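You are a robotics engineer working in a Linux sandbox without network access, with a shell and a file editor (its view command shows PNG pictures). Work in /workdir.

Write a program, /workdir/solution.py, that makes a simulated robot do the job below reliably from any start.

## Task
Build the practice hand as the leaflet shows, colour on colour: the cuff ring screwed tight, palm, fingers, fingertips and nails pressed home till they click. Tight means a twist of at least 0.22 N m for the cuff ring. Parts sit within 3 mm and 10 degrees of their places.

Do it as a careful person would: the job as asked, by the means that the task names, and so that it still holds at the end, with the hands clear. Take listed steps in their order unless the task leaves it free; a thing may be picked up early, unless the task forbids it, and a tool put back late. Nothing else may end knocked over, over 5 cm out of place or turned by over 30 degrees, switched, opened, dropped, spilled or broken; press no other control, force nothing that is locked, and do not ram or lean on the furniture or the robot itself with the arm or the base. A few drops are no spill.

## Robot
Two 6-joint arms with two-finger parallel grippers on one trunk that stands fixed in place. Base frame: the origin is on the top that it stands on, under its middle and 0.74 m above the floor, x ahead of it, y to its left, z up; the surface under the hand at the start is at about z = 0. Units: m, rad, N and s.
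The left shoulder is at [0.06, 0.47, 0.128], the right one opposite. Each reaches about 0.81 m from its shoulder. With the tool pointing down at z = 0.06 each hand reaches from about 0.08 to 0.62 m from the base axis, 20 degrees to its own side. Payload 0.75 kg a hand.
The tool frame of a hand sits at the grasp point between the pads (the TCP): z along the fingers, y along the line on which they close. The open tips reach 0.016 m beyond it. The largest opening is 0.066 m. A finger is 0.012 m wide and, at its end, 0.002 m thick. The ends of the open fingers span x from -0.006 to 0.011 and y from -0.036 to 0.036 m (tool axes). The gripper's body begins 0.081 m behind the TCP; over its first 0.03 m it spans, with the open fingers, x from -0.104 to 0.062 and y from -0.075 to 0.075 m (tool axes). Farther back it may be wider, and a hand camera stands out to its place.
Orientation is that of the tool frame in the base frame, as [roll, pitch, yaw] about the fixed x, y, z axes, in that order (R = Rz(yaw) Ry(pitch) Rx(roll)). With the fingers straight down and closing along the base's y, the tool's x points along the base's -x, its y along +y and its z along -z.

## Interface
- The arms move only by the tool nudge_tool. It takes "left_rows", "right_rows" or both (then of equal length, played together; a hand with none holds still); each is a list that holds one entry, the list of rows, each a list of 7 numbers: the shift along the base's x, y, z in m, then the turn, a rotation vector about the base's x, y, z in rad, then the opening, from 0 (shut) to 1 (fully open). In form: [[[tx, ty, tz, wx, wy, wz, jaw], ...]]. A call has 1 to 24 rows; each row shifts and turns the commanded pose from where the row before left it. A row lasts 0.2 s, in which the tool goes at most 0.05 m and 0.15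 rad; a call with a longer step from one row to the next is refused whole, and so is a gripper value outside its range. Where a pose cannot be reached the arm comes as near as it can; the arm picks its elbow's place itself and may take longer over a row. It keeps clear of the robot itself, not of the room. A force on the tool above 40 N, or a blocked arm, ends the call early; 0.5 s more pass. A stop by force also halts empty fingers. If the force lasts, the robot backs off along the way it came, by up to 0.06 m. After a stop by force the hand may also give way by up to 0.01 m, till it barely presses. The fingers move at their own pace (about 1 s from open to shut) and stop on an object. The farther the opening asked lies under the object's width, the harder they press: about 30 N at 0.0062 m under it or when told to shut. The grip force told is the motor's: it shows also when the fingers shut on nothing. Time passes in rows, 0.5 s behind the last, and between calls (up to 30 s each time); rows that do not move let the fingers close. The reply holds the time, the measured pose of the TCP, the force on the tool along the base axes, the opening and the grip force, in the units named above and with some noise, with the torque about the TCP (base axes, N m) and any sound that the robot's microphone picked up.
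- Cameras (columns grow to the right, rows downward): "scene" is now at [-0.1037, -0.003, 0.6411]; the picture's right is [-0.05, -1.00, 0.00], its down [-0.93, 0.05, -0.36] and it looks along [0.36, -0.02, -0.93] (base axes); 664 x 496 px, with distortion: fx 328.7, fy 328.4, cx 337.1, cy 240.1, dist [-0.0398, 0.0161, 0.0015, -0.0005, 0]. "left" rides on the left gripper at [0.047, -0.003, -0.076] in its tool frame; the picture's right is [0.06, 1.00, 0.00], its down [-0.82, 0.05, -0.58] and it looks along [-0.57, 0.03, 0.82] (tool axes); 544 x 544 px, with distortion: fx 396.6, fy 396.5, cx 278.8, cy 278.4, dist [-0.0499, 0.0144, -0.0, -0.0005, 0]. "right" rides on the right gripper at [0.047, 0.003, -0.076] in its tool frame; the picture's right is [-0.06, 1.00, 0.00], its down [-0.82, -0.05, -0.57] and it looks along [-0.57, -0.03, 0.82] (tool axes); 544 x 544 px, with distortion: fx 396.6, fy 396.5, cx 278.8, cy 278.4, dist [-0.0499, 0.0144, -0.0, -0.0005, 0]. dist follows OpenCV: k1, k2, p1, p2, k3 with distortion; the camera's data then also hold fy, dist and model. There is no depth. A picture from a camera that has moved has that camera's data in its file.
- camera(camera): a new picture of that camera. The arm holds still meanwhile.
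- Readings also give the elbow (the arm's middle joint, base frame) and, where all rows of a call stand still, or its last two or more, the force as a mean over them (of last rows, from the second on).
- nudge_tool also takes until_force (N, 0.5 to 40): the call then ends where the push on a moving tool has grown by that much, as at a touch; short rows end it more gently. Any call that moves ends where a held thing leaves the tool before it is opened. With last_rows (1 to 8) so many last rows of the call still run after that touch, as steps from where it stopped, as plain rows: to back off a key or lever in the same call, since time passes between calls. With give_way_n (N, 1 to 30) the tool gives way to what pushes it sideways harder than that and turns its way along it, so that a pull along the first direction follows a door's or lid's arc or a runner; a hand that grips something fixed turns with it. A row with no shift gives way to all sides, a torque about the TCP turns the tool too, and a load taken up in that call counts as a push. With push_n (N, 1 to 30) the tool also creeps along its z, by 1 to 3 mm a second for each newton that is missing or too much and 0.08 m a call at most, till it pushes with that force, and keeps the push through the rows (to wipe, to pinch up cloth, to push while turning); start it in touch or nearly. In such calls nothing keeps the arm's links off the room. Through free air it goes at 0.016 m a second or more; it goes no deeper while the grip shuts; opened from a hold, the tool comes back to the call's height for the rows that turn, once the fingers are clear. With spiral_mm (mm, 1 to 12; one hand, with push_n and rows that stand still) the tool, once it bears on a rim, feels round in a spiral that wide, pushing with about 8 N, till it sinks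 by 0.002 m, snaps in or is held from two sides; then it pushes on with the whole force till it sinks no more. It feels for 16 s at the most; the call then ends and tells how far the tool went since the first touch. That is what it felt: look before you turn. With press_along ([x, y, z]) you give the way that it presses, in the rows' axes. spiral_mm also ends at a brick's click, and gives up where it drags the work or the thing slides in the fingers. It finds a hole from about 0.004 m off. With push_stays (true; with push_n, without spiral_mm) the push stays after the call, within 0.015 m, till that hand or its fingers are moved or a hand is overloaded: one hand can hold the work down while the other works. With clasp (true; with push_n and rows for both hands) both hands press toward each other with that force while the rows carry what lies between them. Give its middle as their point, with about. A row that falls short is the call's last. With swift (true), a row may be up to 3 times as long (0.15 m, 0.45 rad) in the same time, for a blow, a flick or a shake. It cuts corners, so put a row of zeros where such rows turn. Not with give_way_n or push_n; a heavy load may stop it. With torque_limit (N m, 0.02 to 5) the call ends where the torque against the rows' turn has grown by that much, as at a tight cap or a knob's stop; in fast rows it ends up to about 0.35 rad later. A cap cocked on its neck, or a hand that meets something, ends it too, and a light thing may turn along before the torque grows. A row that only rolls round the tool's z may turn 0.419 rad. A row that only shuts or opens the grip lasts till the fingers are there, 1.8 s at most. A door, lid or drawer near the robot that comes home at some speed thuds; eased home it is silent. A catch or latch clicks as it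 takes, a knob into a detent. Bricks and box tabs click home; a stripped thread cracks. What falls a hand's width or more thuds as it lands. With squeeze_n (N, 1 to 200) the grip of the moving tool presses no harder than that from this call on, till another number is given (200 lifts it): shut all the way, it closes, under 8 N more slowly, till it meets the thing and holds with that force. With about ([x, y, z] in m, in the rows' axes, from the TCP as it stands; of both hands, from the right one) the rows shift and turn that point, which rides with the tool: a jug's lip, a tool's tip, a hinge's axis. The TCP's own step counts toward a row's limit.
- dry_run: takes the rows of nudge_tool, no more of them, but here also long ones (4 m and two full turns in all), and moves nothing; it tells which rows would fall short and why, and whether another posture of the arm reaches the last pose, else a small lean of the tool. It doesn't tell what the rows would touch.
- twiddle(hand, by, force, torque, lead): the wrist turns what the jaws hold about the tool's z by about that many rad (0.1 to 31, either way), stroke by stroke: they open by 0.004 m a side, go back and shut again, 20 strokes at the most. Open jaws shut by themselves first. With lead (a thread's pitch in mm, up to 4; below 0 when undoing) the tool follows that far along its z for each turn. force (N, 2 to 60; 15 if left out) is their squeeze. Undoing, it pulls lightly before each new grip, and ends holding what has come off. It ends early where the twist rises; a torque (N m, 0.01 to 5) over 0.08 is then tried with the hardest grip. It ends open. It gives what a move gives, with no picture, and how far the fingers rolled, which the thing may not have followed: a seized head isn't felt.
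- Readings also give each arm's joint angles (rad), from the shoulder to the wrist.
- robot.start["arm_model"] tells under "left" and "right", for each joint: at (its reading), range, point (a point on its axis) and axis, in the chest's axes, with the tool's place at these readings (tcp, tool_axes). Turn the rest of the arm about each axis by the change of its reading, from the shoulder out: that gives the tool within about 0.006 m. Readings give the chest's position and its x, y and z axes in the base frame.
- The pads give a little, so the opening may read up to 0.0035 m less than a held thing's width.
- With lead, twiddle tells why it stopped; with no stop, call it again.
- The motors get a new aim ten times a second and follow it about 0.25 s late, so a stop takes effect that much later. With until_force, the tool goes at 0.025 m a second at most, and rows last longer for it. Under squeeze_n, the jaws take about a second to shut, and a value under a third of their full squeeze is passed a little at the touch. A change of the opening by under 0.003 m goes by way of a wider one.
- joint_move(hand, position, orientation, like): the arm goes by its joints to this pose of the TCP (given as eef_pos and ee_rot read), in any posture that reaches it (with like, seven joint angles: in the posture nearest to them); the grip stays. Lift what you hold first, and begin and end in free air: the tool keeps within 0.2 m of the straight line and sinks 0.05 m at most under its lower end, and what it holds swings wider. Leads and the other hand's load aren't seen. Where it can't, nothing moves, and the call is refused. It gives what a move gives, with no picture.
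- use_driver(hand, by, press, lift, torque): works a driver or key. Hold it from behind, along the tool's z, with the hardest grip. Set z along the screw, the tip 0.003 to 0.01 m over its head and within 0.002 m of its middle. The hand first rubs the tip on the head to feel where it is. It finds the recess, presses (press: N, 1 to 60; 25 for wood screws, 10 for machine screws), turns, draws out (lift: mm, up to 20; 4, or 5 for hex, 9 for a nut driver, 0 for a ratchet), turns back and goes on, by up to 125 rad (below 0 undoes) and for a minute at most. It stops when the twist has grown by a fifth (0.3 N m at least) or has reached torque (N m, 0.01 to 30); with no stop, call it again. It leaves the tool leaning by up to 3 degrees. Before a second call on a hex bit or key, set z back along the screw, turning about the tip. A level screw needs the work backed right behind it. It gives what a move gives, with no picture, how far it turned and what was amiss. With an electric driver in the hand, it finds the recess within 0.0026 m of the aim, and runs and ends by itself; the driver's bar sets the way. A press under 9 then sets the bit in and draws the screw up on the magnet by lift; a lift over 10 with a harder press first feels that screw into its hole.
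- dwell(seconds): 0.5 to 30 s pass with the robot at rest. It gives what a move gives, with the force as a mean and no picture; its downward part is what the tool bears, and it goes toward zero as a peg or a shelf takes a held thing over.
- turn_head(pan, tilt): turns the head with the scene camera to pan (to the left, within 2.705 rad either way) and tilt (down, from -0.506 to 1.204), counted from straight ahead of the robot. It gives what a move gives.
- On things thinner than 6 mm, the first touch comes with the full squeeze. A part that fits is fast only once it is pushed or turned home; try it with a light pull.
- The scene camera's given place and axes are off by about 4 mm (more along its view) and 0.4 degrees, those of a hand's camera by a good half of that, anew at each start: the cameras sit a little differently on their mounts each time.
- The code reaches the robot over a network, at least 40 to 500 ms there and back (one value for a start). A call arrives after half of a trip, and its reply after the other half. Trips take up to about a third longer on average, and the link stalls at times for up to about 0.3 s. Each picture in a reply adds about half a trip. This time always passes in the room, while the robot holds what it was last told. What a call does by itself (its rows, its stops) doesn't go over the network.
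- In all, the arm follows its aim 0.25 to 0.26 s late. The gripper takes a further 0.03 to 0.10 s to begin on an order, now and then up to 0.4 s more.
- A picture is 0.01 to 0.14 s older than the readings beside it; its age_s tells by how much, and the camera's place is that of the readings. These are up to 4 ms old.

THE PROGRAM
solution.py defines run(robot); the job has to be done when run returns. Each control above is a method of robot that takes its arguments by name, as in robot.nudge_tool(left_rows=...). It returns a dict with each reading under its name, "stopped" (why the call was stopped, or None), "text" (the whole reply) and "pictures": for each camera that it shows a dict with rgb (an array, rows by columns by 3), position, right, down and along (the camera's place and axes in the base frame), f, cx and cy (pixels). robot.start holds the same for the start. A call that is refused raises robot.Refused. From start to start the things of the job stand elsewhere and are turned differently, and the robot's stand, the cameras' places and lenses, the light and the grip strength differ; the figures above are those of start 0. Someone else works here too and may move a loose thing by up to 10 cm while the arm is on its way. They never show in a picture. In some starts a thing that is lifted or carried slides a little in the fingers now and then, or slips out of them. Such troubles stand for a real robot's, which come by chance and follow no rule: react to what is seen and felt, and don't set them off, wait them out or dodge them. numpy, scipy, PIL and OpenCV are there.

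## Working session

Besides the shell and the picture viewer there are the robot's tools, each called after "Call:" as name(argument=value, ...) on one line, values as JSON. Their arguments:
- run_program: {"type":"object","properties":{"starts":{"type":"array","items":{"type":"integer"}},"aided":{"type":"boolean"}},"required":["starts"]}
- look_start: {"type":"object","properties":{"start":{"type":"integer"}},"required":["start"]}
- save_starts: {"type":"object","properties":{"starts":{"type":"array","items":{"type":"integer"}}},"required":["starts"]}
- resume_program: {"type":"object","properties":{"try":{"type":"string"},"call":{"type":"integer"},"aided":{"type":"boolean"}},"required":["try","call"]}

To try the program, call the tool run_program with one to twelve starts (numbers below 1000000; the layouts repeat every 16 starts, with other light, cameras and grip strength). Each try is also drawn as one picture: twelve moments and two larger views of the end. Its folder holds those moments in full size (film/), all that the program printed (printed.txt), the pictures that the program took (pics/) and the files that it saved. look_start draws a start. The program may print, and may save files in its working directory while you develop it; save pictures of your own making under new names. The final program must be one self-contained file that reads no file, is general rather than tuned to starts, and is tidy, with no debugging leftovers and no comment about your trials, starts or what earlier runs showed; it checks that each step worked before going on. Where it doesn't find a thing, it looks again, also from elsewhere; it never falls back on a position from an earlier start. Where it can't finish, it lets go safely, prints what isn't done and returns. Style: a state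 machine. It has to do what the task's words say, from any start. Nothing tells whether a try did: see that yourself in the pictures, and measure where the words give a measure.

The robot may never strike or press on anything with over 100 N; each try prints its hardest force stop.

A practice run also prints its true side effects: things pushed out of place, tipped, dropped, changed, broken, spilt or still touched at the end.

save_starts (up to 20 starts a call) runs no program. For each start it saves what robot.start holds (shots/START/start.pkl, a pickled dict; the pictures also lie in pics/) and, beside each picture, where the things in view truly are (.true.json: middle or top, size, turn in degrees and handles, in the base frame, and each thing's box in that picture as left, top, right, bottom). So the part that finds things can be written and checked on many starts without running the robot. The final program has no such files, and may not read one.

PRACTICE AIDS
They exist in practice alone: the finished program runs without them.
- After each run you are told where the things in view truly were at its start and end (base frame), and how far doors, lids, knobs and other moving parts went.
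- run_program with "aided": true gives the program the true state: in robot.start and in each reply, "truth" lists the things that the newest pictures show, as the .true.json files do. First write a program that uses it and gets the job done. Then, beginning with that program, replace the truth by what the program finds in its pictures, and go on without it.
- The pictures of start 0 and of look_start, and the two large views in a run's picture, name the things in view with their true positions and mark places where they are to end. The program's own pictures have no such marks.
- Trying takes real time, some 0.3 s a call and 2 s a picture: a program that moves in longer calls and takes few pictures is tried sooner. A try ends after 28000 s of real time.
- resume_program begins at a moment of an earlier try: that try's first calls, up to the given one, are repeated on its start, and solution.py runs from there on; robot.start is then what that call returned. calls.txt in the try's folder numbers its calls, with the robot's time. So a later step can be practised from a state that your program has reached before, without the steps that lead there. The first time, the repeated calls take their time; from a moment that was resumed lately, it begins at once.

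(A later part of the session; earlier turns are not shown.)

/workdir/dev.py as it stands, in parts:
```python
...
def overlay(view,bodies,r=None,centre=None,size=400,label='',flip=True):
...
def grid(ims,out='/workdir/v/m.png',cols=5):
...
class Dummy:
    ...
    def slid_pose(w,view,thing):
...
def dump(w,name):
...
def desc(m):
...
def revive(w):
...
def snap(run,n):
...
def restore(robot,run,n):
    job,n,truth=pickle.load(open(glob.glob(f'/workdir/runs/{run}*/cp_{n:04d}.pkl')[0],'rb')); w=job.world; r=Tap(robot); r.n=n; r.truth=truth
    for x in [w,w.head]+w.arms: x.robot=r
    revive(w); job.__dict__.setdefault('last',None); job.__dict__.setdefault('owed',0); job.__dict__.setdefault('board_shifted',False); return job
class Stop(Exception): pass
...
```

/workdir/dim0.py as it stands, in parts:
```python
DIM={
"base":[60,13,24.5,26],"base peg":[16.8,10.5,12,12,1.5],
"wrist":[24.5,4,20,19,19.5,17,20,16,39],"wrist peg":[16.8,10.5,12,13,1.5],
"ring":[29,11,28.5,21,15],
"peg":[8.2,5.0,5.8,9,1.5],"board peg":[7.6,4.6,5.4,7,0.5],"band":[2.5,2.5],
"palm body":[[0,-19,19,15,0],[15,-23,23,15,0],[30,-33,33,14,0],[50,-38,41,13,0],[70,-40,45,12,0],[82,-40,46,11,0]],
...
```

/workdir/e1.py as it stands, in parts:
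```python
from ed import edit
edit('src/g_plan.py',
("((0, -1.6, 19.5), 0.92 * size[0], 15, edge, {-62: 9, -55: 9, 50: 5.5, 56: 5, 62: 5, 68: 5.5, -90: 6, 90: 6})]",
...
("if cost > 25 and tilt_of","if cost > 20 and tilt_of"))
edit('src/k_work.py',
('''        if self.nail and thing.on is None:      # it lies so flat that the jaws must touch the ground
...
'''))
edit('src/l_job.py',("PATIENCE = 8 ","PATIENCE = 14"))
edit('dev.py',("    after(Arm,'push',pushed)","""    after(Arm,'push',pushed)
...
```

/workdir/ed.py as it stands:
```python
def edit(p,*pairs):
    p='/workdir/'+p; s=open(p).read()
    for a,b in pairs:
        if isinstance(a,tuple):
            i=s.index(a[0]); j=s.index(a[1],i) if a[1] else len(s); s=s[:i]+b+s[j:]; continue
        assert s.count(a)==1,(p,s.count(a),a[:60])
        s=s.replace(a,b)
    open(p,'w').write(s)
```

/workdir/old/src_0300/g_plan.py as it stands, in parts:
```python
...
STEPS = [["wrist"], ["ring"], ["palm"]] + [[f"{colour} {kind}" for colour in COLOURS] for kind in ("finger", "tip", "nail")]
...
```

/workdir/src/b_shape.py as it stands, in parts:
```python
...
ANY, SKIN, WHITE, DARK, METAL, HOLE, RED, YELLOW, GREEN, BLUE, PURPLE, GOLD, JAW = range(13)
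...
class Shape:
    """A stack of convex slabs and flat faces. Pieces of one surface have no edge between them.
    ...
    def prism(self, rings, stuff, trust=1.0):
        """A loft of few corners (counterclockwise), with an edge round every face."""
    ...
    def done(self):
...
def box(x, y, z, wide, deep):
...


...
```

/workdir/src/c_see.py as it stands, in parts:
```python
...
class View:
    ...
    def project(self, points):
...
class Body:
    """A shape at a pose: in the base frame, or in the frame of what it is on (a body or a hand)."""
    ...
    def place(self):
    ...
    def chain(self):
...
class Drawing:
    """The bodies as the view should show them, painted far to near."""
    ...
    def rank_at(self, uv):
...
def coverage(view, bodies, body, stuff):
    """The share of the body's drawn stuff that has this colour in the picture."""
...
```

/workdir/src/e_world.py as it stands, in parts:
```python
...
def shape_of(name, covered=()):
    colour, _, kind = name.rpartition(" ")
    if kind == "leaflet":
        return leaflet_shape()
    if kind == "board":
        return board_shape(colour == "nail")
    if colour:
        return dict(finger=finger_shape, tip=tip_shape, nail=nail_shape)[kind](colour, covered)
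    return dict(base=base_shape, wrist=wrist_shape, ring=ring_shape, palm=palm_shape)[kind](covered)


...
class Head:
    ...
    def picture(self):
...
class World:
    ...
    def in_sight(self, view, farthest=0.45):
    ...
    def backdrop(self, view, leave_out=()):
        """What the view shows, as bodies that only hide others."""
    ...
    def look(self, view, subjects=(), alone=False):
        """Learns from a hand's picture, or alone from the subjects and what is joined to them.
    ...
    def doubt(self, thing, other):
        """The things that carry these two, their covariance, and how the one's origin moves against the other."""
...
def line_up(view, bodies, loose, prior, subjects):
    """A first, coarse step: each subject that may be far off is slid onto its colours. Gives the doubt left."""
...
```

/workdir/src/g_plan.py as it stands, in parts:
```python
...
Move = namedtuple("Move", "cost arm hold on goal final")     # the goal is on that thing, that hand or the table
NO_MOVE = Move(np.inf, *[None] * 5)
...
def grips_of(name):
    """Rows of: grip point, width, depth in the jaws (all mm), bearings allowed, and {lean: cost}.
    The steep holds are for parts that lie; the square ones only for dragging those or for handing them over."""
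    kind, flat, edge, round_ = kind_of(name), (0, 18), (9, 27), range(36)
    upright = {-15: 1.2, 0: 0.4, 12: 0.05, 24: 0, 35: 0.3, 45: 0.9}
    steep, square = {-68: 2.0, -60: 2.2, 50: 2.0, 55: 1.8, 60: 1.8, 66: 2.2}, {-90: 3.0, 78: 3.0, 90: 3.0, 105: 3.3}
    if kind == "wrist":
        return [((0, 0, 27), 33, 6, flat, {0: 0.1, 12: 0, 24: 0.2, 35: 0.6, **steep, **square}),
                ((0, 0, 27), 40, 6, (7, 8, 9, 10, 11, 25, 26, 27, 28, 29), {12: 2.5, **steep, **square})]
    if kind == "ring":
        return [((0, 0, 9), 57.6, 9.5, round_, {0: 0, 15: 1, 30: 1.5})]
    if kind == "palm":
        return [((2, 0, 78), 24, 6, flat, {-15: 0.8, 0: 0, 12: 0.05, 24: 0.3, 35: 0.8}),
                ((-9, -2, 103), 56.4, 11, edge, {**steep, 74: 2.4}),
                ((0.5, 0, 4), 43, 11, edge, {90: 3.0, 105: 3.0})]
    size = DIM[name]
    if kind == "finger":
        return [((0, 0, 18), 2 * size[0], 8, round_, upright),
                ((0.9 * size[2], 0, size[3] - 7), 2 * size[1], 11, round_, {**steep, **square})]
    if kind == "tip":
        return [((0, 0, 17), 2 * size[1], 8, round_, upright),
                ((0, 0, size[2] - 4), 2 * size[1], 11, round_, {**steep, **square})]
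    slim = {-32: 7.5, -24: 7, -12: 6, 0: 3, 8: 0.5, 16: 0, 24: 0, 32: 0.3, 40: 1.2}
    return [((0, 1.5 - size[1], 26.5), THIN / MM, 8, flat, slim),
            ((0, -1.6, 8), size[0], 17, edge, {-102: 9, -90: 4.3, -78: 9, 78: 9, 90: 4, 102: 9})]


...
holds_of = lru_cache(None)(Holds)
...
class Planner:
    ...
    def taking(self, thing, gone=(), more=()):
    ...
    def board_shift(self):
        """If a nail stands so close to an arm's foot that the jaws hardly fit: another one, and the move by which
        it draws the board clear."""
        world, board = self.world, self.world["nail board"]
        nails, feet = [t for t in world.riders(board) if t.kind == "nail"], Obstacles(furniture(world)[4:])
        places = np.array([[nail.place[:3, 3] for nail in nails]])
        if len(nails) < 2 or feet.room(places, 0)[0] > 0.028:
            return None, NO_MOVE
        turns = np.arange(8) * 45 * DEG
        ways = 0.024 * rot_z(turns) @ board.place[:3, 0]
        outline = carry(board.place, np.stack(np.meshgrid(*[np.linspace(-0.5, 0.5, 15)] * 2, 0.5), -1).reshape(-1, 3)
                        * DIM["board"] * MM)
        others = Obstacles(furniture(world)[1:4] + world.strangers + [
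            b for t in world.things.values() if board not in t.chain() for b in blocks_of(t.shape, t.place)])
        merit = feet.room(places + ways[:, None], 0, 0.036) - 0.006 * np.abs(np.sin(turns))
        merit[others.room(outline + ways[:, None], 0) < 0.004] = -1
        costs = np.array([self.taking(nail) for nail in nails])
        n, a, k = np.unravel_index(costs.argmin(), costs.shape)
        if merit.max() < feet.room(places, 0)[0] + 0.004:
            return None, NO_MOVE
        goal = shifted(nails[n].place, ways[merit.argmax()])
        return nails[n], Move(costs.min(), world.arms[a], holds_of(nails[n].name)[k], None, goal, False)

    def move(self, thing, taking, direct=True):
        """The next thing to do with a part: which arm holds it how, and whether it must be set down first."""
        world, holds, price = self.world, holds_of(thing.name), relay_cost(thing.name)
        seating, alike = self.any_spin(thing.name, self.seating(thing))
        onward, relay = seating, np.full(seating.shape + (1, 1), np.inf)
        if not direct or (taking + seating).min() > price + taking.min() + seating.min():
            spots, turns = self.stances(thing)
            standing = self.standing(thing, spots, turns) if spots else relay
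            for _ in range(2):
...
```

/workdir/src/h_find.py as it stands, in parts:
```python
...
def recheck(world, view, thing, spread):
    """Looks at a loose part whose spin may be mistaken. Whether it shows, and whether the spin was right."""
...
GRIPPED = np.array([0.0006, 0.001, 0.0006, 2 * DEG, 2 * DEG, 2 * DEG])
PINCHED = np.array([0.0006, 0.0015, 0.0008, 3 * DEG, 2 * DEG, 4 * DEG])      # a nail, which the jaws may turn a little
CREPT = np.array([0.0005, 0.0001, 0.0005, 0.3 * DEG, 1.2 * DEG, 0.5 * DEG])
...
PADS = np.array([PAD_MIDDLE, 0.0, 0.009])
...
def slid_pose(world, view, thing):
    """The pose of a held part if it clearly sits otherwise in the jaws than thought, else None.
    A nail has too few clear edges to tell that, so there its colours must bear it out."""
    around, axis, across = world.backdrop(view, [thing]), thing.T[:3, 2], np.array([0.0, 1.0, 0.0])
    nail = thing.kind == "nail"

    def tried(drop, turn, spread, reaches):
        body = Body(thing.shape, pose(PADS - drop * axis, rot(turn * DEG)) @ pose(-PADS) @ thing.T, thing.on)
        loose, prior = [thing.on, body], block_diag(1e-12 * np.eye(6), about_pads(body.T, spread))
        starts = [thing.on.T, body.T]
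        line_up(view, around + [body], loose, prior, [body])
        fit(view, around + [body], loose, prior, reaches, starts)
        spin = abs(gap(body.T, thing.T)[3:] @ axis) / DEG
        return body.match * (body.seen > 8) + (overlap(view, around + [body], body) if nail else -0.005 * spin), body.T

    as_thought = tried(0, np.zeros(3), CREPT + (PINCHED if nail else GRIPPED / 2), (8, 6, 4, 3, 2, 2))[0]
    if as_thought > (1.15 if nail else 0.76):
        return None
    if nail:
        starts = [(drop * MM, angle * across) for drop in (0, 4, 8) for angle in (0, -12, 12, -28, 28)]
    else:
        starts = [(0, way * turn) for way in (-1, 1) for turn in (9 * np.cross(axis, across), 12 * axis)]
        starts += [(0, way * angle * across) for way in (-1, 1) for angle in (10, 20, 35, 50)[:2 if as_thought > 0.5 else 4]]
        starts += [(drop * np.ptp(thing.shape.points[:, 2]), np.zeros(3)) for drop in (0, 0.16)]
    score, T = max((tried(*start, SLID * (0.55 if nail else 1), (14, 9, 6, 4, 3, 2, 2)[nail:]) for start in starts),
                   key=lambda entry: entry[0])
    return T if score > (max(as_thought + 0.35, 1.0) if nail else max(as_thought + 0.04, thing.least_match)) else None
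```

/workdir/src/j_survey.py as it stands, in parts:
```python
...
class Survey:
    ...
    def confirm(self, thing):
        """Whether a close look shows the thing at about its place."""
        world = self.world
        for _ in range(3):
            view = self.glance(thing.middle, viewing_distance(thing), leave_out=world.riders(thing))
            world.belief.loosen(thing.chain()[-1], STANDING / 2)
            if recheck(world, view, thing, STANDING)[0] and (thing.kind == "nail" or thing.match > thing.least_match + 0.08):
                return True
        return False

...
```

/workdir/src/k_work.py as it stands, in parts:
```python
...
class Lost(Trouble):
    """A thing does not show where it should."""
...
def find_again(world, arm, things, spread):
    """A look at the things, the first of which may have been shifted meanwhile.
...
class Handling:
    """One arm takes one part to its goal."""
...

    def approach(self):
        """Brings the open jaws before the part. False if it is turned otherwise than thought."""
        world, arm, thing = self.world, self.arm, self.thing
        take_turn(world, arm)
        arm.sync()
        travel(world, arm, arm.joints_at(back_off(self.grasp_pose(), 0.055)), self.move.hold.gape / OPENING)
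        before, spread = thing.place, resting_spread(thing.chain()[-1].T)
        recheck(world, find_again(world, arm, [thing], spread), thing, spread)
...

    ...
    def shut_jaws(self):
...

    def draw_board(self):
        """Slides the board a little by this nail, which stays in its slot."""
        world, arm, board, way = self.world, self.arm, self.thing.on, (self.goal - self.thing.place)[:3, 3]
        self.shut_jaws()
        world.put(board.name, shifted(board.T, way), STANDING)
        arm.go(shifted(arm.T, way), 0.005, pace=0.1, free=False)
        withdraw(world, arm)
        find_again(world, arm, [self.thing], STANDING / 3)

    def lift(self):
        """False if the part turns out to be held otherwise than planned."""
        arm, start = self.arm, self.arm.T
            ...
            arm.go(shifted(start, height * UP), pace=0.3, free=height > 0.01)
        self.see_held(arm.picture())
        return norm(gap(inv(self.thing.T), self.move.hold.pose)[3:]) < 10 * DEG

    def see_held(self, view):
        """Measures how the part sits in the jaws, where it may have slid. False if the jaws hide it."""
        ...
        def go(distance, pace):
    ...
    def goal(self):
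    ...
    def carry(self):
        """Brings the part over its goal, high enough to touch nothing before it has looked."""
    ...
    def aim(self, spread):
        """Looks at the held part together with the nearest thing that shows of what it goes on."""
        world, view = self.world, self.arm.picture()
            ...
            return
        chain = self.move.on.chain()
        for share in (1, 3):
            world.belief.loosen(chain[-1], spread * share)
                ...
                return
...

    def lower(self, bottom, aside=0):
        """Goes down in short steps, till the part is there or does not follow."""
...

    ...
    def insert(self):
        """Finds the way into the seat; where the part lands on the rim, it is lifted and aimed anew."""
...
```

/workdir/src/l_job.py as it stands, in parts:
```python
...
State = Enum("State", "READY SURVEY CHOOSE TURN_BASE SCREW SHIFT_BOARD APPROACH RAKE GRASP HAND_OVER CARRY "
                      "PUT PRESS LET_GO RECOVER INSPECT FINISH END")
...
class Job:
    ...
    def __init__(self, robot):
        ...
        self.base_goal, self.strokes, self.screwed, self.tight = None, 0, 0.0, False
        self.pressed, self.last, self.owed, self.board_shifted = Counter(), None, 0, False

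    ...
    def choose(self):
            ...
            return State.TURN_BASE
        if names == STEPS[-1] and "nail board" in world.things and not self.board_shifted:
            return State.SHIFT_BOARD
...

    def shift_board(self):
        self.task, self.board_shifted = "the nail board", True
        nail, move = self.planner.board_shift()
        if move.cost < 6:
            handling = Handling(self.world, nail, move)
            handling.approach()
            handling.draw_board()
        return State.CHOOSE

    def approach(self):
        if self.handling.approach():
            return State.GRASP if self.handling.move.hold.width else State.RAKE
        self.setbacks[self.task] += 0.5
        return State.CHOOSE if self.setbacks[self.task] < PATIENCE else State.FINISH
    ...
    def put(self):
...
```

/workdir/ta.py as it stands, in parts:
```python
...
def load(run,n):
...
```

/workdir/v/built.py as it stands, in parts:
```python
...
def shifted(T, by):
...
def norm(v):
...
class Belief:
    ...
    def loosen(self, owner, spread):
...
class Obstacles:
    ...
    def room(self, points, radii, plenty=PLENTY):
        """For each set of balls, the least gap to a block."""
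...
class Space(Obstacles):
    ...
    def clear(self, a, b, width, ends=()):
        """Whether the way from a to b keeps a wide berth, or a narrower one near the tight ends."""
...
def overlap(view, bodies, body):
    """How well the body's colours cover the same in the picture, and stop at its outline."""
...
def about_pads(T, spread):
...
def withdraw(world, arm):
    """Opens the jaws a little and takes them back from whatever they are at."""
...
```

```bash
cd /workdir; python3 - <<'E'
from ed import edit
edit('src/k_work.py',
(('    def draw_board(self):','    def lift(self):'),'''    def draw_board(self):
        """Slides a board a little by its peg."""
        world, arm, board = self.world, self.arm, self.thing
        self.shut_jaws()
        start, way = arm.T, (self.goal - board.place)[:3, 3] * (1, 1, 0)
        arm.go(shifted(start, way - 0.001 * UP), 0.005, pace=0.1, free=False)
        world.put(board.name, shifted(board.T, (arm.T - start)[:3, 3] * (1, 1, 0)), STANDING / 2)
        withdraw(world, arm)
        find_again(world, arm, [board], STANDING / 3)

'''),
(('        chain = self.move.on.chain()\n        for share in (1, 3):','    def lower(self'),'''        root, seat = self.move.on.chain()[-1], self.goal[:3, 3]
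        joined = [thing for thing in world.in_sight(view) if root in thing.chain()]
        joined.sort(key=lambda thing: (thing is not self.move.on) * norm(thing.middle - seat))
        for share in (1, 3):
            world.belief.loosen(root, spread * share)
            if any(world.look(view, held + [landmark], alone=True) for landmark in joined[:6]):
                return
        raise Lost(self.move.on)

'''),
('''        """Looks at the held part together with the nearest thing that shows of what it goes on."""''',
 '''        """Looks at the held part together with what it goes on, or else with the nearest thing joined to that."""'''))
edit('src/g_plan.py',
('''    size = DIM[name]
    if kind == "finger":''','''    if kind == "board":
        return [((*DIM["palm peg"][:2], 17.5), DIM["palm peg"][4], 11, flat, {0: 0.1, 12: 0, 24: 0.3})]
    size = DIM[name]
    if kind == "finger":'''),
('''        """If a nail stands so close to an arm's foot that the jaws hardly fit: another one, and the move by which
        it draws the board clear."""''','''        """If a nail stands so close to an arm's foot that the jaws hardly fit: the move that draws its board clear."""'''),
('''        if len(nails) < 2 or feet.room(places, 0)[0] > 0.028:
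            return None, NO_MOVE''','''        if not nails or feet.room(places, 0)[0] > 0.028:
            return NO_MOVE'''),
(('        costs = np.array([self.taking(nail) for nail in nails])','    def move(self, thing, taking'),'''        if merit.max() < feet.room(places, 0)[0] + 0.004:
            return NO_MOVE
        costs = self.taking(board)
        a, k = np.unravel_index(costs.argmin(), costs.shape)
        return Move(costs[a, k], world.arms[a], holds_of(board.name)[k], None, shifted(board.place, ways[merit.argmax()]), False)

'''))
edit('src/l_job.py',
('''        self.pressed, self.last, self.owed, self.board_shifted = Counter(), None, 0, False''','''        self.pressed, self.last, self.owed, self.board_tries = Counter(), None, 0, 3'''),
('''        if names == STEPS[-1] and "nail board" in world.things and not self.board_shifted:''','''        if names == STEPS[-1] and self.board_tries:'''),
(('    def shift_board(self):','    def approach(self):'),'''    def shift_board(self):
        self.task, self.board_tries = "the nail board", self.board_tries - 1
        move = self.planner.board_shift()
        if move.cost > 12:
            self.board_tries = 0
            return State.CHOOSE
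        self.handling = Handling(self.world, self.world["nail board"], move)
        if self.handling.approach():
            self.handling.draw_board()
            self.board_tries = 0
        return State.CHOOSE

'''))
edit('src/j_survey.py',
('''            world.belief.loosen(thing.chain()[-1], STANDING / 2)
            if recheck(''','''            world.belief.loosen(thing.chain()[-1], STANDING / 2)
            if thing.on is world["nail board"] and not world.look(view, [thing.on]):
                continue
            if recheck('''))
edit('dev.py',("job.__dict__.setdefault('board_shifted',False)","job.__dict__.setdefault('board_tries',3)"))
E
sed -n '/^def overlap/,/^def /p' src/h_find.py
cat > /tmp/t7.py <<'E'
import sys; sys.path.insert(0,'/workdir')
from dev import *
for run,n in (('043_start46',664),('043_start33',584)):
    job,n,truth=pickle.load(open(f'/workdir/runs/{run}/cp_{n:04d}.pkl','rb')); w=revive(job.world)
    m=job.planner.board_shift(); print(desc(m),(m.goal-w['nail board'].place)[:3,3]*1e3, job.planner.taking(w['nail board']))
for run,ns in (('043_start26',(531,713,746,840,893,1152)),('043_start46',(589,))):
  for n in ns:
    job,w,view,now,who=snap(run,n); h=job.handling; h.arm.picture=lambda: view; b=h.move.on; B=inv(h.arm.T)@b.place; t0=time.time()
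    try: h.aim(STANDING/3 if n not in(840,893) else STANDING/30); r='ok'
    except Trouble as e: r=str(e)
    G,P,J=w.doubt(b,h.thing)
    print(n,r,gap(inv(h.arm.T)@b.place,B)*U,np.sqrt(np.diag(J@P@J.T))*U,{k:(round(float(t.match),2),int(t.seen)) for k,t in w.things.items() if not t.mute},'%.1fs'%(time.time()-t0))
E
python3 /tmp/t7.py
```

```text
def overlap(view, bodies, body):
    """How well the body's colours cover the same in the picture, and stop at its outline."""
    drawing = Drawing(view, bodies)
    owner, stuff = drawing.body[drawing.ranks], drawing.stuff[drawing.ranks]
    own = owner == bodies.index(body)
    near = (cv2.dilate(own.astype(np.uint8), np.ones((25, 25), np.uint8)) > 0) & (own | (stuff != SKIN)) & (stuff != JAW)
    shares = []
    for kinds in ((SKIN,), (RED, YELLOW, GREEN, BLUE, PURPLE), (GOLD,)):
        drawn = {kind: (own & (stuff == kind))[near] for kind in kinds}
        pairs = [(is_kind, view.mask(kind)[near]) for kind, is_kind in drawn.items() if is_kind.any()]
        if pairs:
            shares.append(sum(seen[is_kind].sum() for is_kind, seen in pairs)
                          / sum(np.maximum(is_kind, seen).sum() for is_kind, seen in pairs))
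    return np.mean(shares) if shares else 0.0


def try_poses(view, around, name, poses, shape=None):
r 0.2 L12 b0 ->(0.20,-0.26) [ 1.56 23.95  0.01] [[ inf  inf  inf  inf  inf  inf]
 [0.25 0.25 0.18 0.2  0.5  0.63]]
r 0.2 L12 b0 ->(0.20,-0.26) [ 1.25 23.97 -0.  ] [[ inf  inf  inf  inf  inf  inf]
 [0.26 0.26 0.18 0.2  0.51 0.64]]
531 ok [-0.39  0.3  -0.23  0.06 -0.02  0.1 ] [0.82 0.57 0.46 0.42 0.75 1.38] {'base': (0.92, 161), 'red finger': (0.7, 141), 'purple tip': (0.68, 156), 'yellow finger': (0.62, 216), 'blue finger': (0.74, 134), 'ring': (0.73, 53)} 0.7s
713 the purple tip is not where it was [0. 0. 0. 0. 0. 0.] [6.84 7.07 1.78 0.75 1.38 4.3 ] {'base': (0.93, 114), 'red finger': (0.58, 70), 'red tip': (0.65, 194), 'green tip': (0.0, 0), 'yellow tip': (0.69, 120), 'wrist': (0.52, 30), 'yellow finger': (0.72, 98), 'ring': (0.67, 53), 'green nail': (0.61, 38), 'blue nail': (0.77, 12), 'purple nail': (0.78, 122)} 1.2s
746 the purple tip is not where it was [0. 0. 0. 0. 0. 0.] [9.5  9.93 1.89 0.93 1.63 6.05] {'base': (0.93, 114), 'red finger': (0.58, 70), 'red tip': (0.65, 194), 'green tip': (0.0, 0), 'yellow tip': (0.69, 120), 'wrist': (0.52, 30), 'yellow finger': (0.72, 98), 'ring': (0.67, 53), 'green nail': (0.61, 38), 'blue nail': (0.77, 12), 'purple nail': (0.4, 80)} 1.1s
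840 ok [ 0.03 -0.67  0.54  0.71 -0.06  1.97] [0.97 0.63 1.04 0.61 1.1  1.22] {'red tip': (0.65, 194), 'green tip': (0.54, 242), 'yellow finger': (0.72, 98), 'blue nail': (0.72, 78)} 0.3s
893 ok [-0.09 -0.57  1.15  1.24 -0.06  2.45] [1.22 0.69 1.1  0.66 1.29 1.27] {'red tip': (0.65, 194), 'green tip': (0.56, 236), 'wrist': (0.0, 0), 'blue nail': (0.67, 79)} 0.3s
1152 ok [ 0.28  0.49 -0.44 -0.05 -0.02  0.03] [1.56 0.8  1.49 0.6  1.11 1.15] {'yellow tip': (0.68, 64), 'red nail': (0.46, 151), 'blue nail': (0.41, 144), 'yellow nail': (0.6, 123), 'purple nail': (0.76, 82)} 0.5s
589 ok [-0.17 -0.26  1.38  0.15  0.06  0.13] [0.88 0.93 0.7  0.6  0.54 1.1 ] {'base': (0.79, 47), 'green tip': (0.84, 259), 'yellow tip': (0.7, 194), 'red tip': (0.9, 30), 'ring': (0.68, 11)} 0.8s
```

```bash
cd /workdir; cat > /tmp/t8.py <<'E'
import sys; sys.path.insert(0,'/workdir')
from dev import *
ims=[]
for n in (713,746,840,893):
    job,w,view,now,who=snap('043_start26',n); h=job.handling; h.arm.picture=lambda: view
    held=h.see_held(view)
    for t in w.in_sight(view):
        if t.on and t.on is not h.arm and t.kind!='nail':
            j2,w2,v2,_,_=snap('043_start26',n); w2.belief.loosen(w2['base'],STANDING/(3 if n<800 else 30)); ok=w2.look(v2,[w2[t.name]],alone=True); print(n,t.name,ok,round(float(w2[t.name].match),2),int(w2[t.name].seen),end='; ')
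    print()
    for t in w.things.values(): t.mute=False
    ims.append(overlay(view,w.in_sight(view)+[h.arm.jaws],r=130,centre=view.project(h.thing.middle)[0]-(0,90),size=480,label=str(n)))
grid(ims,cols=4)
E
python3 /tmp/t8.py
```

```text
713 purple tip False 0.0 0; 713 green tip False 0.0 0; 713 purple finger False 0.0 0; 713 green finger False 0.0 0; 713 blue tip False 0.45 255; 713 blue finger False 0.0 0; 713 palm False 0.0 0; 
746 purple tip False 0.0 0; 746 green tip False 0.0 0; 746 purple finger False 0.0 0; 746 green finger False 0.0 0; 746 blue tip False 0.38 254; 746 blue finger False 0.0 0; 746 palm False 0.0 0; 
840 purple tip False 0.0 0; 840 green tip True 0.54 246; 840 purple finger False 0.0 0; 840 yellow tip False 0.0 0; 840 green finger False 0.0 0; 840 blue tip False 0.31 150; 840 blue finger False 0.0 0; 840 palm False 0.0 0; 
893 purple tip False 0.0 0; 893 green tip True 0.55 236; 893 purple finger False 0.0 0; 893 yellow tip False 0.0 0; 893 green finger False 0.0 0; 893 yellow finger False 0.0 0; 893 blue tip False 0.35 126; 893 blue finger False 0.0 0; 893 palm False 0.0 0; 
```

View /workdir/v/m.png

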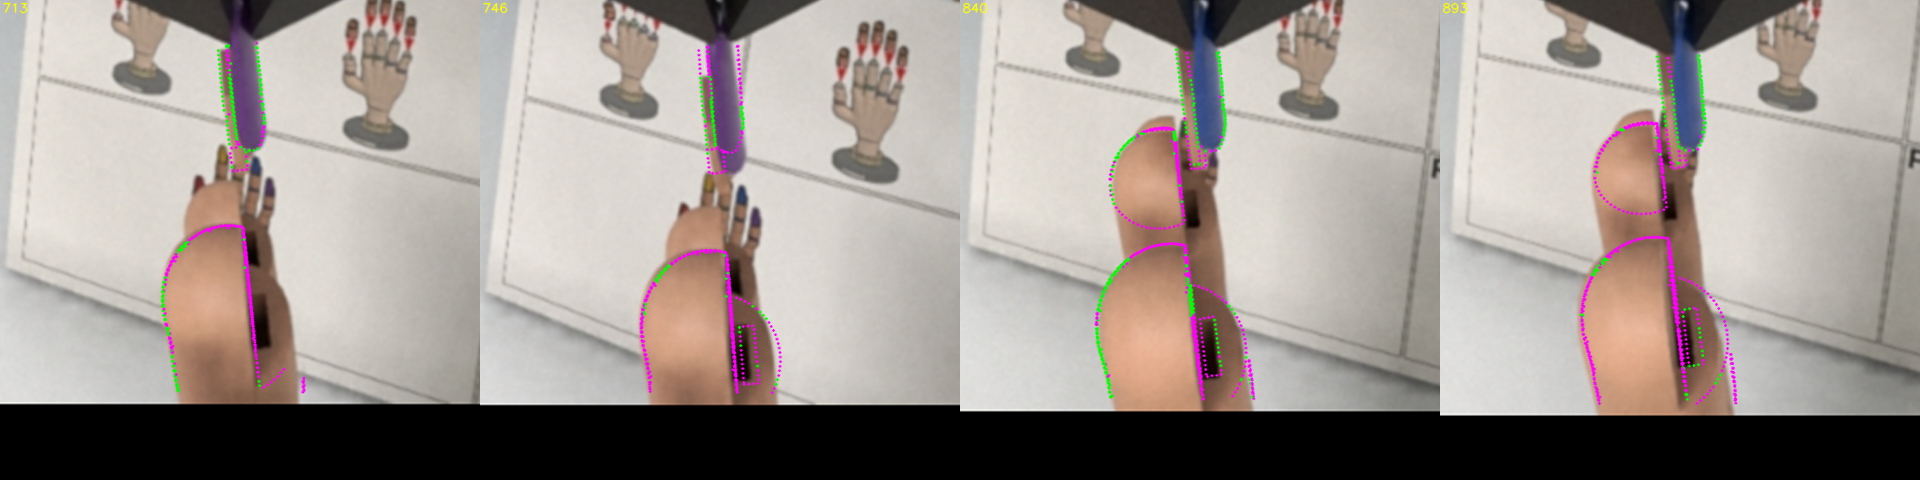

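```bash
cd /workdir; sed -n '/^def leaflet_shape/,/^def jaws_shape/p' src/b_shape.py | head -30; grep -n "leaflet" src/*.py | cut -c1-160; cat > /tmp/t9.py <<'E'
import sys; sys.path.insert(0,'/workdir')
from dev import *
job,w,view,now,who=snap('043_start26',713); B=w.in_sight(view); d=Drawing(view,B)
uv=view.project(w['purple tip'].middle+0.012*UP); print([b.name for b in B], B[d.body[d.rank_at(uv)[0]]].name, w['leaflet'].place[:3,3], view.T[:3,3])
E
python3 /tmp/t9.py
```

```text
def leaflet_shape():
    wide, high, lean = DIM["leaflet"]
    s = Shape()
    s.prism([box(0, 4, z, wide, 8) for z in (0, high)], WHITE, trust=0)
    return s.done()


def jaws_shape(width):
src/b_shape.py:232:def leaflet_shape():
src/b_shape.py:233:    wide, high, lean = DIM["leaflet"]
src/e_world.py:18:    if kind == "leaflet":
src/e_world.py:19:        return leaflet_shape()
src/e_world.py:186:                thing.kind == "leaflet" or in_other_hand or blur(view, loose, left, thing) > 7)
src/h_find.py:3:# The leaflet's dark prints: middle and half sizes (mm, from the middle of its lower edge), and darkness.
src/h_find.py:9:def find_leaflet(view):
src/h_find.py:10:    """The leaflet's pose, and how well its prints match there."""
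src/h_find.py:11:    wide, high, lean = DIM["leaflet"]
src/j_survey.py:56:        """Finds the boards, the leaflet and the base. Both arms then agree with the scene camera on the base."""
src/j_survey.py:75:        T, score = find_leaflet(scene)
src/j_survey.py:77:            self.world.put("leaflet", T, spread)
src/j_survey.py:156:        blobs = find_blobs(view, [thing for thing in world.things.values() if thing.name in PARTS + ["leaflet"]])
['leaflet', 'finger board', 'purple tip', 'green tip', 'purple finger', 'green finger', 'blue tip', 'blue finger', 'palm', 'purple nail'] leaflet [ 0.41 -0.04  0.  ] [ 0.27 -0.02  0.32]
```

```bash
cd /workdir; python3 - <<'E'
from ed import edit
edit('src/b_shape.py',
(('def leaflet_shape():','def jaws_shape'),'''def leaflet_shape():
    """It is painted behind everything else."""
    wide, high, _ = DIM["leaflet"]
    s = Shape()
    s.prism([box(0, 4, z, wide, 8) for z in (0, high)], WHITE, trust=0)
    s.done().ahead[:] = -2
    return s


'''))
E
python3 /tmp/t7.py | tail -7 | cut -c1-130; python3 /tmp/t8.py; cat > /tmp/t10.py <<'E'
import sys; sys.path.insert(0,'/workdir')
from dev import *
job,w,view,now,who=snap('043_start26',385); h=job.handling; t=h.thing; T0=t.T
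s=slid_pose(w,view,t); print(s is not None and gap(s,T0)*U)
try: print(h.see_held(view))
except Trouble as e: print(e)
print(t.match,gap(t.T,T0)*U)
E
python3 /tmp/t10.py
```

```text
531 ok [-0.39  0.3  -0.23  0.06 -0.02  0.1 ] [0.82 0.57 0.46 0.42 0.75 1.38] {'base': (0.92, 161), 'red finger': (0.7, 141), 'purp
713 ok [-0.76  0.27  1.92  0.16  0.08  0.34] [1.52 0.75 0.92 0.63 1.24 0.73] {'base': (0.93, 114), 'red finger': (0.58, 70), 'purp
746 ok [-0.61  0.48  0.94 -0.28  0.08 -0.59] [2.21 1.08 1.51 0.86 1.6  1.45] {'base': (0.93, 114), 'red finger': (0.58, 70), 'purp
840 ok [-0.1   0.13  1.86  0.15  0.08  0.4 ] [0.78 0.47 0.76 0.53 0.9  0.75] {'purple tip': (0.9, 55), 'red tip': (0.65, 194), 'gr
893 ok [-0.33  0.91  2.38  0.09  0.11  0.01] [0.88 0.5  0.79 0.55 0.98 0.76] {'purple tip': (0.81, 65), 'red tip': (0.65, 194), 'g
1152 ok [-0.25  0.13  1.4   0.04  0.06  0.01] [1.31 0.68 0.99 0.57 1.05 0.84] {'purple tip': (0.53, 115), 'yellow tip': (0.68, 64)
589 ok [-0.17 -0.26  1.38  0.15  0.06  0.13] [0.88 0.93 0.7  0.6  0.54 1.1 ] {'base': (0.79, 47), 'green tip': (0.84, 259), 'yello
713 purple tip True 0.75 140; 713 green tip False 0.0 0; 713 purple finger False 0.0 0; 713 green finger False 0.0 0; 713 blue tip True 0.78 203; 713 blue finger False 0.0 0; 713 palm False 0.0 0; 
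746 purple tip True 0.61 143; 746 green tip False 0.0 0; 746 purple finger False 0.0 0; 746 green finger False 0.0 0; 746 blue tip True 0.75 182; 746 blue finger False 0.0 0; 746 palm False 0.0 0; 
840 purple tip True 0.82 56; 840 green tip True 0.7 195; 840 purple finger False 0.0 0; 840 yellow tip False 0.0 0; 840 green finger False 0.0 0; 840 blue tip True 0.75 165; 840 blue finger False 0.0 0; 840 palm False 0.0 0; 
893 purple tip True 0.78 71; 893 green tip True 0.64 207; 893 purple finger False 0.0 0; 893 yellow tip False 0.0 0; 893 green finger False 0.0 0; 893 yellow finger False 0.0 0; 893 blue tip True 0.76 158; 893 blue finger False 0.0 0; 893 palm False 0.0 0; 
False
the green finger is not where it was
0.4191347507123333 [0. 0. 0. 0. 0. 0.]
```

View /workdir/v/m.png

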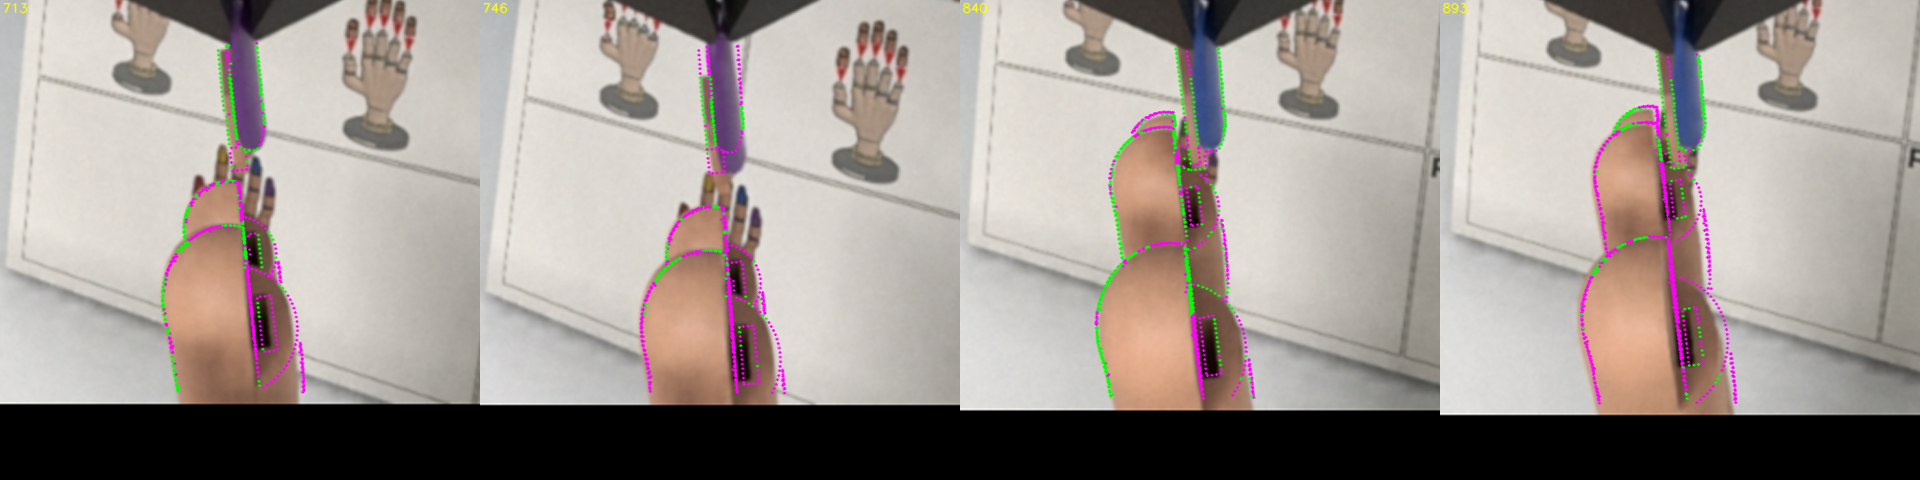

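```bash
cd /workdir; cat > /tmp/t10.py <<'E'
import sys; sys.path.insert(0,'/workdir')
import dev
from dev import *
job,w,view,now,who=snap('043_start26',385); h=job.handling; t=h.thing; T0=t.T
f0=dev.fit; ims=[]
def f(view,bodies,loose,prior,reaches,starts=None):
    r=f0(view,bodies,loose,prior,reaches,starts); b=bodies[-1]; print(round(float(b.match),2),gap(b.T,T0)*U)
    ims.append((b.match,overlay(view,bodies,r=150,centre=view.project(b.middle)[0],size=480,label='%.2f'%b.match))); return r
dev.fit=f
s=slid_pose(w,view,t)
grid([ims[0][1]]+[i for _,i in sorted(ims[1:],key=lambda x:-x[0])[:3]])
E
python3 /tmp/t10.py
```

```text
0.62 [ 1.25 -0.08  1.71  0.57  0.72 -0.27]
0.25 [ 0.96  1.77  1.7  -9.46 -0.95  1.53]
0.64 [ 1.19 -0.08  2.03  4.71  1.05  8.96]
0.27 [ 1.28 -1.02  0.93 12.64 -1.19 10.31]
0.64 [ 1.18 -0.11  2.06  2.81  1.    3.94]
0.56 [ 1.12 -0.12  1.06  2.38 -2.22  3.84]
0.19 [  1.06   0.35  -4.1    0.47 -19.78   2.7 ]
0.58 [ 1.71 -0.16  2.31  3.19  5.46  3.25]
0.55 [ 1.72 -0.09  2.37  0.33  5.64 -1.55]
0.63 [ 1.17 -0.09  2.1   3.63  1.08  6.11]
0.63 [ 1.17 -0.1   2.11  3.53  1.07  5.8 ]
```

View /workdir/v/m.png

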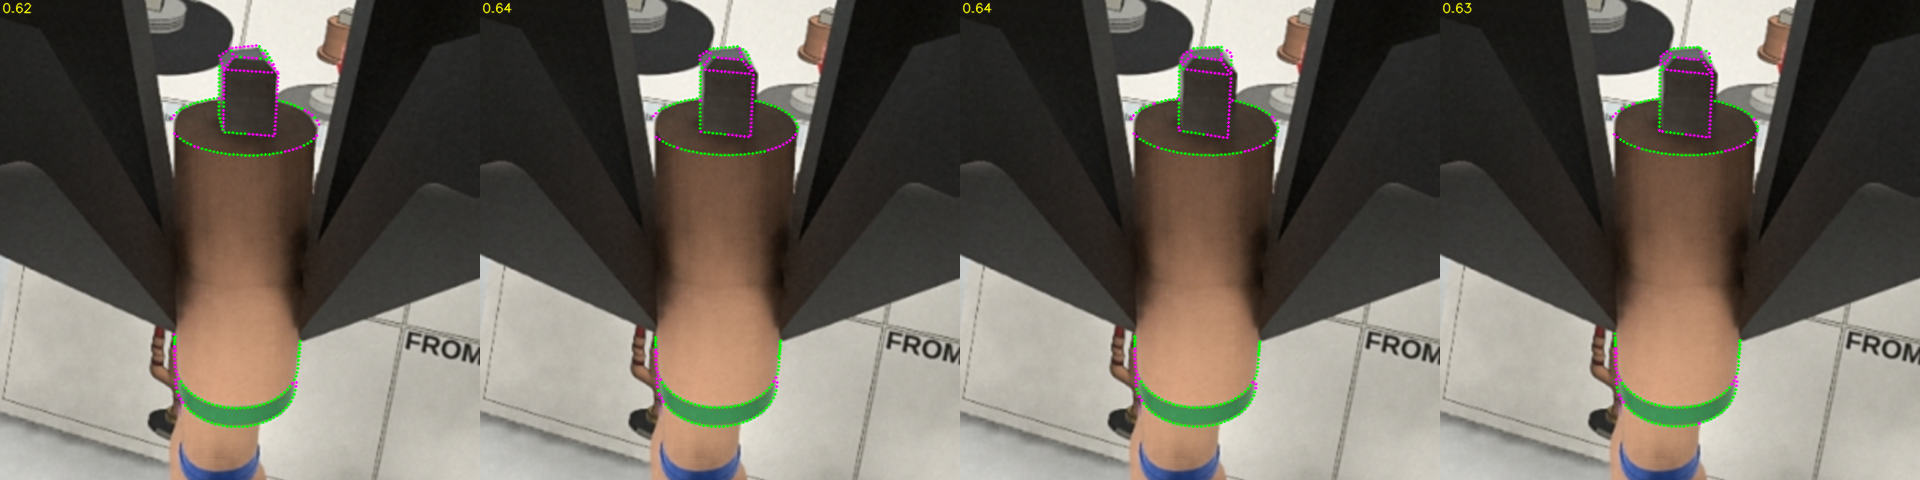

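```bash
cd /workdir; cat > /tmp/t11.py <<'E'
import sys; sys.path.insert(0,'/workdir')
import dev
from dev import *
out=[]
for run in sorted(glob.glob('/workdir/runs/043_*'))[int(sys.argv[1])::2]:
    run=os.path.basename(run)
    for f in sorted(glob.glob(f'/workdir/runs/{run}/sn_*.pkl')):
        who=pickle.load(open(f,'rb'))[-1]
        if who not in('aim','lift'): continue
        n=int(f[-8:-4]); job,w,view,now,who=snap(run,n); thing=job.handling.thing; nail=thing.kind=='nail'
        if not isinstance(thing.on,Arm): continue
        around=w.backdrop(view,[thing]); body=Body(thing.shape,thing.T,thing.on)
        loose,prior=[thing.on,body],block_diag(1e-12*np.eye(6),about_pads(body.T,CREPT+(PINCHED if nail else GRIPPED/2))); starts=[thing.on.T,body.T]
        line_up(view,around+[body],loose,prior,[body]); fit(view,around+[body],loose,prior,(8,6,4,3,2,2),starts)
        d=(carry(body.T@inv(thing.T),PADS)-PADS)*1e3
        cov=coverage(view,around+[body],body,PAINT[thing.colour]) if nail else 0
        out.append((run[-2:],n,who,thing.name,round(float(body.match),2),round(float(overlap(view,around+[body],body)),2),round(float(cov),2),d.round(1).tolist(),int(body.seen)))
pickle.dump(out,open(f'/tmp/held{sys.argv[1]}.pkl','wb'))
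E
export OMP_NUM_THREADS=1 OPENBLAS_NUM_THREADS=1; python3 /tmp/t11.py 0 & python3 /tmp/t11.py 1; wait; python3 - <<'E'
import pickle,numpy as np
O=pickle.load(open('/tmp/held0.pkl','rb'))+pickle.load(open('/tmp/held1.pkl','rb'))
for kind in ('wrist','ring','palm','finger','tip','nail'):
  for who in ('lift','aim'):
    R=[o for o in O if o[3].endswith(kind) and o[2]==who]; d=np.array([np.hypot(o[7][0],o[7][2]) for o in R])
    print(kind,who,len(R),np.percentile(d,[50,90,97]).round(2),'match',np.percentile([o[4] for o in R],[3,50]).round(2),'cov',np.percentile([o[6] for o in R],[3,10,50]).round(2))
for o in O:
    if o[2]=='aim' and np.hypot(o[7][0],o[7][2])>1.0 or 'nail' in o[3] and o[6]<0.4: print(*o)
E
```

```text
wrist lift 11 [0.32 0.45 1.07] match [0.28 0.88] cov [0. 0. 0.]
wrist aim 24 [0.   0.1  0.17] match [0.78 0.88] cov [0. 0. 0.]
ring lift 10 [0.7  1.04 1.2 ] match [0.55 0.7 ] cov [0. 0. 0.]
ring aim 21 [0.1  0.22 1.57] match [0.48 0.72] cov [0. 0. 0.]
palm lift 11 [0.28 1.21 1.88] match [0.66 0.78] cov [0. 0. 0.]
palm aim 28 [0.   0.14 0.22] match [0.69 0.76] cov [0. 0. 0.]
finger lift 53 [0.42 0.76 0.82] match [0.62 0.77] cov [0. 0. 0.]
finger aim 115 [0.1  0.22 0.4 ] match [0.48 0.74] cov [0. 0. 0.]
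tip lift 57 [0.36 0.68 1.01] match [0.66 0.78] cov [0. 0. 0.]
tip aim 112 [0.14 0.36 0.45] match [0.58 0.73] cov [0. 0. 0.]
nail lift 55 [0.22 0.81 1.1 ] match [0.53 0.7 ] cov [0.61 0.7  0.78]
nail aim 133 [0.22 0.5  0.79] match [0.18 0.65] cov [0.   0.6  0.74]
18 495 aim blue tip 0.7 0.83 0.0 [0.8, -0.0, 0.8] 191
26 385 aim green finger 0.62 0.87 0.0 [1.1, 0.1, 1.8] 164
26 389 aim green finger 0.69 0.89 0.0 [1.1, 0.1, 1.8] 186
26 746 aim purple nail 0.69 0.56 0.67 [1.8, 0.8, 1.5] 134
26 751 aim purple nail 0.56 0.59 0.73 [1.7, 1.1, 1.0] 133
26 753 aim purple nail 0.58 0.57 0.72 [1.3, 0.8, 0.9] 132
26 763 aim purple nail 0.54 0.51 0.66 [-1.8, 0.2, -0.3] 117
26 776 aim purple nail 0.22 0.21 0.29 [-0.0, -0.2, 0.0] 136
31 191 aim ring 0.34 0.64 0.0 [-0.2, 0.1, 3.5] 408
24 471 aim red tip 0.69 0.47 0.0 [1.7, -0.2, 2.2] 238
46 707 lift purple nail 0.21 0.22 0.0 [0.8, 0.2, 0.3] 76
46 710 aim purple nail 0.22 0.3 0.0 [0.7, 0.1, 0.3] 77
46 712 aim purple nail 0.19 0.31 0.0 [0.7, 0.2, 0.3] 75
46 724 aim purple nail 0.17 0.32 0.0 [0.6, 0.2, 0.3] 73
46 748 aim purple nail 0.18 0.28 0.0 [0.2, 0.7, 0.1] 68
46 772 aim purple nail 0.09 0.22 0.0 [-0.2, -0.4, -0.0] 92
46 793 aim purple nail 0.18 0.26 0.0 [0.2, 0.2, 0.1] 69
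46 818 aim purple nail 0.21 0.19 0.03 [-0.3, 0.2, -0.1] 71
46 820 aim purple nail 0.16 0.19 0.04 [0.1, 0.3, -0.2] 88
```

```bash
cd /workdir; python3 - <<'E'
from ed import edit
edit('src/h_find.py',
('''    as_thought = tried(0, np.zeros(3), CREPT + (PINCHED if nail else GRIPPED / 2), (8, 6, 4, 3, 2, 2))[0]
    if as_thought > (1.15 if nail else 0.76):
        return None
''','''    as_thought, near = tried(0, np.zeros(3), CREPT + (PINCHED if nail else GRIPPED / 2), (8, 6, 4, 3, 2, 2))
    if as_thought < (1.0 if nail else 0.5) or norm((carry(near @ inv(thing.T), PADS) - PADS)[::2]) < 0.0013:
        near = None
    if as_thought > (1.15 if nail else 0.76):
        return near
'''),
('''thing.least_match)) else None''','''thing.least_match)) else near'''))
edit('src/k_work.py',
('''        self.see_held(arm.picture())
        return norm(gap(inv(self.thing.T)''','''        if not self.see_held(arm.picture()) and self.move.hold.width < 2 * THIN:
            raise Lost(self.thing)
        return norm(gap(inv(self.thing.T)'''))
E
cat > /tmp/t10.py <<'E'
import sys; sys.path.insert(0,'/workdir')
from dev import *
for run,n in (('043_start26',385),('043_start26',746),('043_start24',471),('043_start18',495)):
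    job,w,view,now,who=snap(run,n); h=job.handling; t=h.thing; T0=t.T
    try: print(h.see_held(view),end=' ')
    except Trouble as e: print(e)
    print(t.match,gap(t.T,T0)*U)
E
python3 /tmp/t10.py; python3 lg.py 043_start24 466 490 -v | cut -c1-150 | head -20; sed -n '/    def route/,$p' src/f_space.py
```

```text
True 0.647070358829289 [ 1.2  -0.11  1.99  2.58  0.96  3.48]
True 0.7096026135346684 [ 3.07 -0.4   1.28  1.55  2.87 -2.8 ]
True 0.7438191890644084 [ 1.91 -0.23  5.82  0.25  9.41  0.24]
True 0.6931277208558427 [ 0.78 -0.02  0.75  0.    0.17 -0.19]
    settle 467 [0.8,-2.1,3.7]
    lower 468 off [-0.4,-1.2,15,-0.5,0.5,0.3] F [1,2,11] w18.5
    draw_out 469 off [0,-1.2,15.2,-0.5,0.4,0.3] F [2,-3,5] w18.5
  SLID 471 red tip [1.9,-0.2,5.8,0.2,9.4,0.3]
  look 471 l ok |red tip m0.74 n204 d[0,0,0,-0.1,0,0]
  look 471 l FAIL |red tip m0.75 n202 d[0,0,0,0,0,0] |red finger m0.00 n0 d[0,0,0,0,0,0]
  look 471 l FAIL |red tip m0.74 n198 d[0,0,0,0,0,0] |palm m0.45 n34 d[0,0,0,0,0,0]
  look 471 l FAIL |red tip m0.75 n199 d[0,0,0,0,0,0] |wrist m0.16 n11 d[0,0,0,0,0,0]
  look 471 l ok |red tip m0.74 n202 d[0,0,0,0,0,0] |base m1.00 n10 d[-0.4,-0.4,0.2,0,0,-0.1]
    settle 476 [-0.4,0,0.9]
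   [478 nudge_tool] heard: snap
    lower 478 off [-0.2,0.4,1.4,0.1,0.1,0.2] F [-2,4,3] w18.5
    press 478 off [-0.2,0.4,1.4,0.1,0.1,0.2] F [-2,4,3] w18.5
#478 LET_GO the red tip
  look 483 l ok |red tip m0.79 n279 d[0,0.2,-0.2,-0.2,0.1,0.3]
    let_go TRUE red tip [-1,0,1,1] tilt 0
#483 CHOOSE the red tip
#483 APPROACH the yellow tip l 1.1 L12 b180
  look 487 l ok |yellow tip m0.76 n265 d[-0.3,-0.4,-0.1,-0.1,0,0.3]
  look 487 l ok |yellow tip m0.76 n264 d[0,0,0,0,0,0]
    def route(self, start, goal, width):
        """Joint readings that lead from start to goal round everything, or None."""
        leaving, arriving = self.way_out(start, width), self.way_out(goal, width)[::-1] + [goal]
        between = self.open_route(([start] + leaving)[-1], arriving[0], width)
        return between and leaving + between + arriving[1:]

    def open_route(self, start, goal, width):
        ends = list(zip((start, goal), self.room_at(np.array([start, goal]), [width])))
        if self.clear(start, goal, width, ends):
            return [goal]
        random, nodes = np.random.default_rng(0), []
        for q in (start, goal):
            T = self.arm.pose_at(q)
            nodes += [self.arm.joints_at(shifted(T, far * (share * UP - (1 - share) * T[:3, 2])))
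                      for far in (0.03, 0.07, 0.12, 0.2) for share in (0, 0.5, 1)]
            nodes += [np.r_[q[0], lift, elbow, q[3:]] for lift, elbow in ((-0.5, 1.7), (-0.1, 1.2), (-0.8, 1.5))]
        for count in (30, 150):
            nodes = np.array(nodes)
            nodes = nodes[leeway(nodes) > 0]
            a, b = nodes[random.integers(len(nodes), size=(2, count))]
            nodes = np.r_[nodes, a + random.random((count, 6)) * (b - a) + random.normal(size=(count, 6)) * 0.12]
            nodes = nodes[leeway(nodes) > 0]
            path = self.search(np.r_[[start, goal], nodes[self.room_at(nodes, [width]) > 0.3 * WIDE_BERTH]], width, ends)
            if path:
                return path
        return None

    def search(self, nodes, width, ends):
        """The shortest way from the first node to the second; links are checked only once they are wanted."""
        lengths, checked = sweep(nodes[:, None], nodes) + 0.08, set()
        for _ in range(250):
            before = dijkstra(lengths, indices=1, return_predecessors=True)[1]
            if before[0] < 0:
                break
            path = [0]
            while path[-1] != 1:
                path.append(before[path[-1]])
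            for a, b in zip(path, path[1:]):
                if (a, b) not in checked and not self.clear(nodes[a], nodes[b], width, ends):
                    lengths[a, b] = lengths[b, a] = np.inf
                    break
                checked.add((a, b))
            else:
                return list(nodes[path[1:]])
        return None


def pinch(room):
    cost = 3 * np.clip(1 - room / 0.007, 0, 1) ** 2 + 0.4 * np.clip(1 - room / 0.02, 0, 1)
    return np.where(room > TIGHTEST, cost + 10 * np.minimum(room, 0) / TIGHTEST, np.inf)


def sweep(a, b):
    """Roughly how far the hand's farthest point goes between two sets of joint angles."""
    return norm((a - b) * (0.55, 0.55, 0.45, 0.2, 0.22, 0.11))
```

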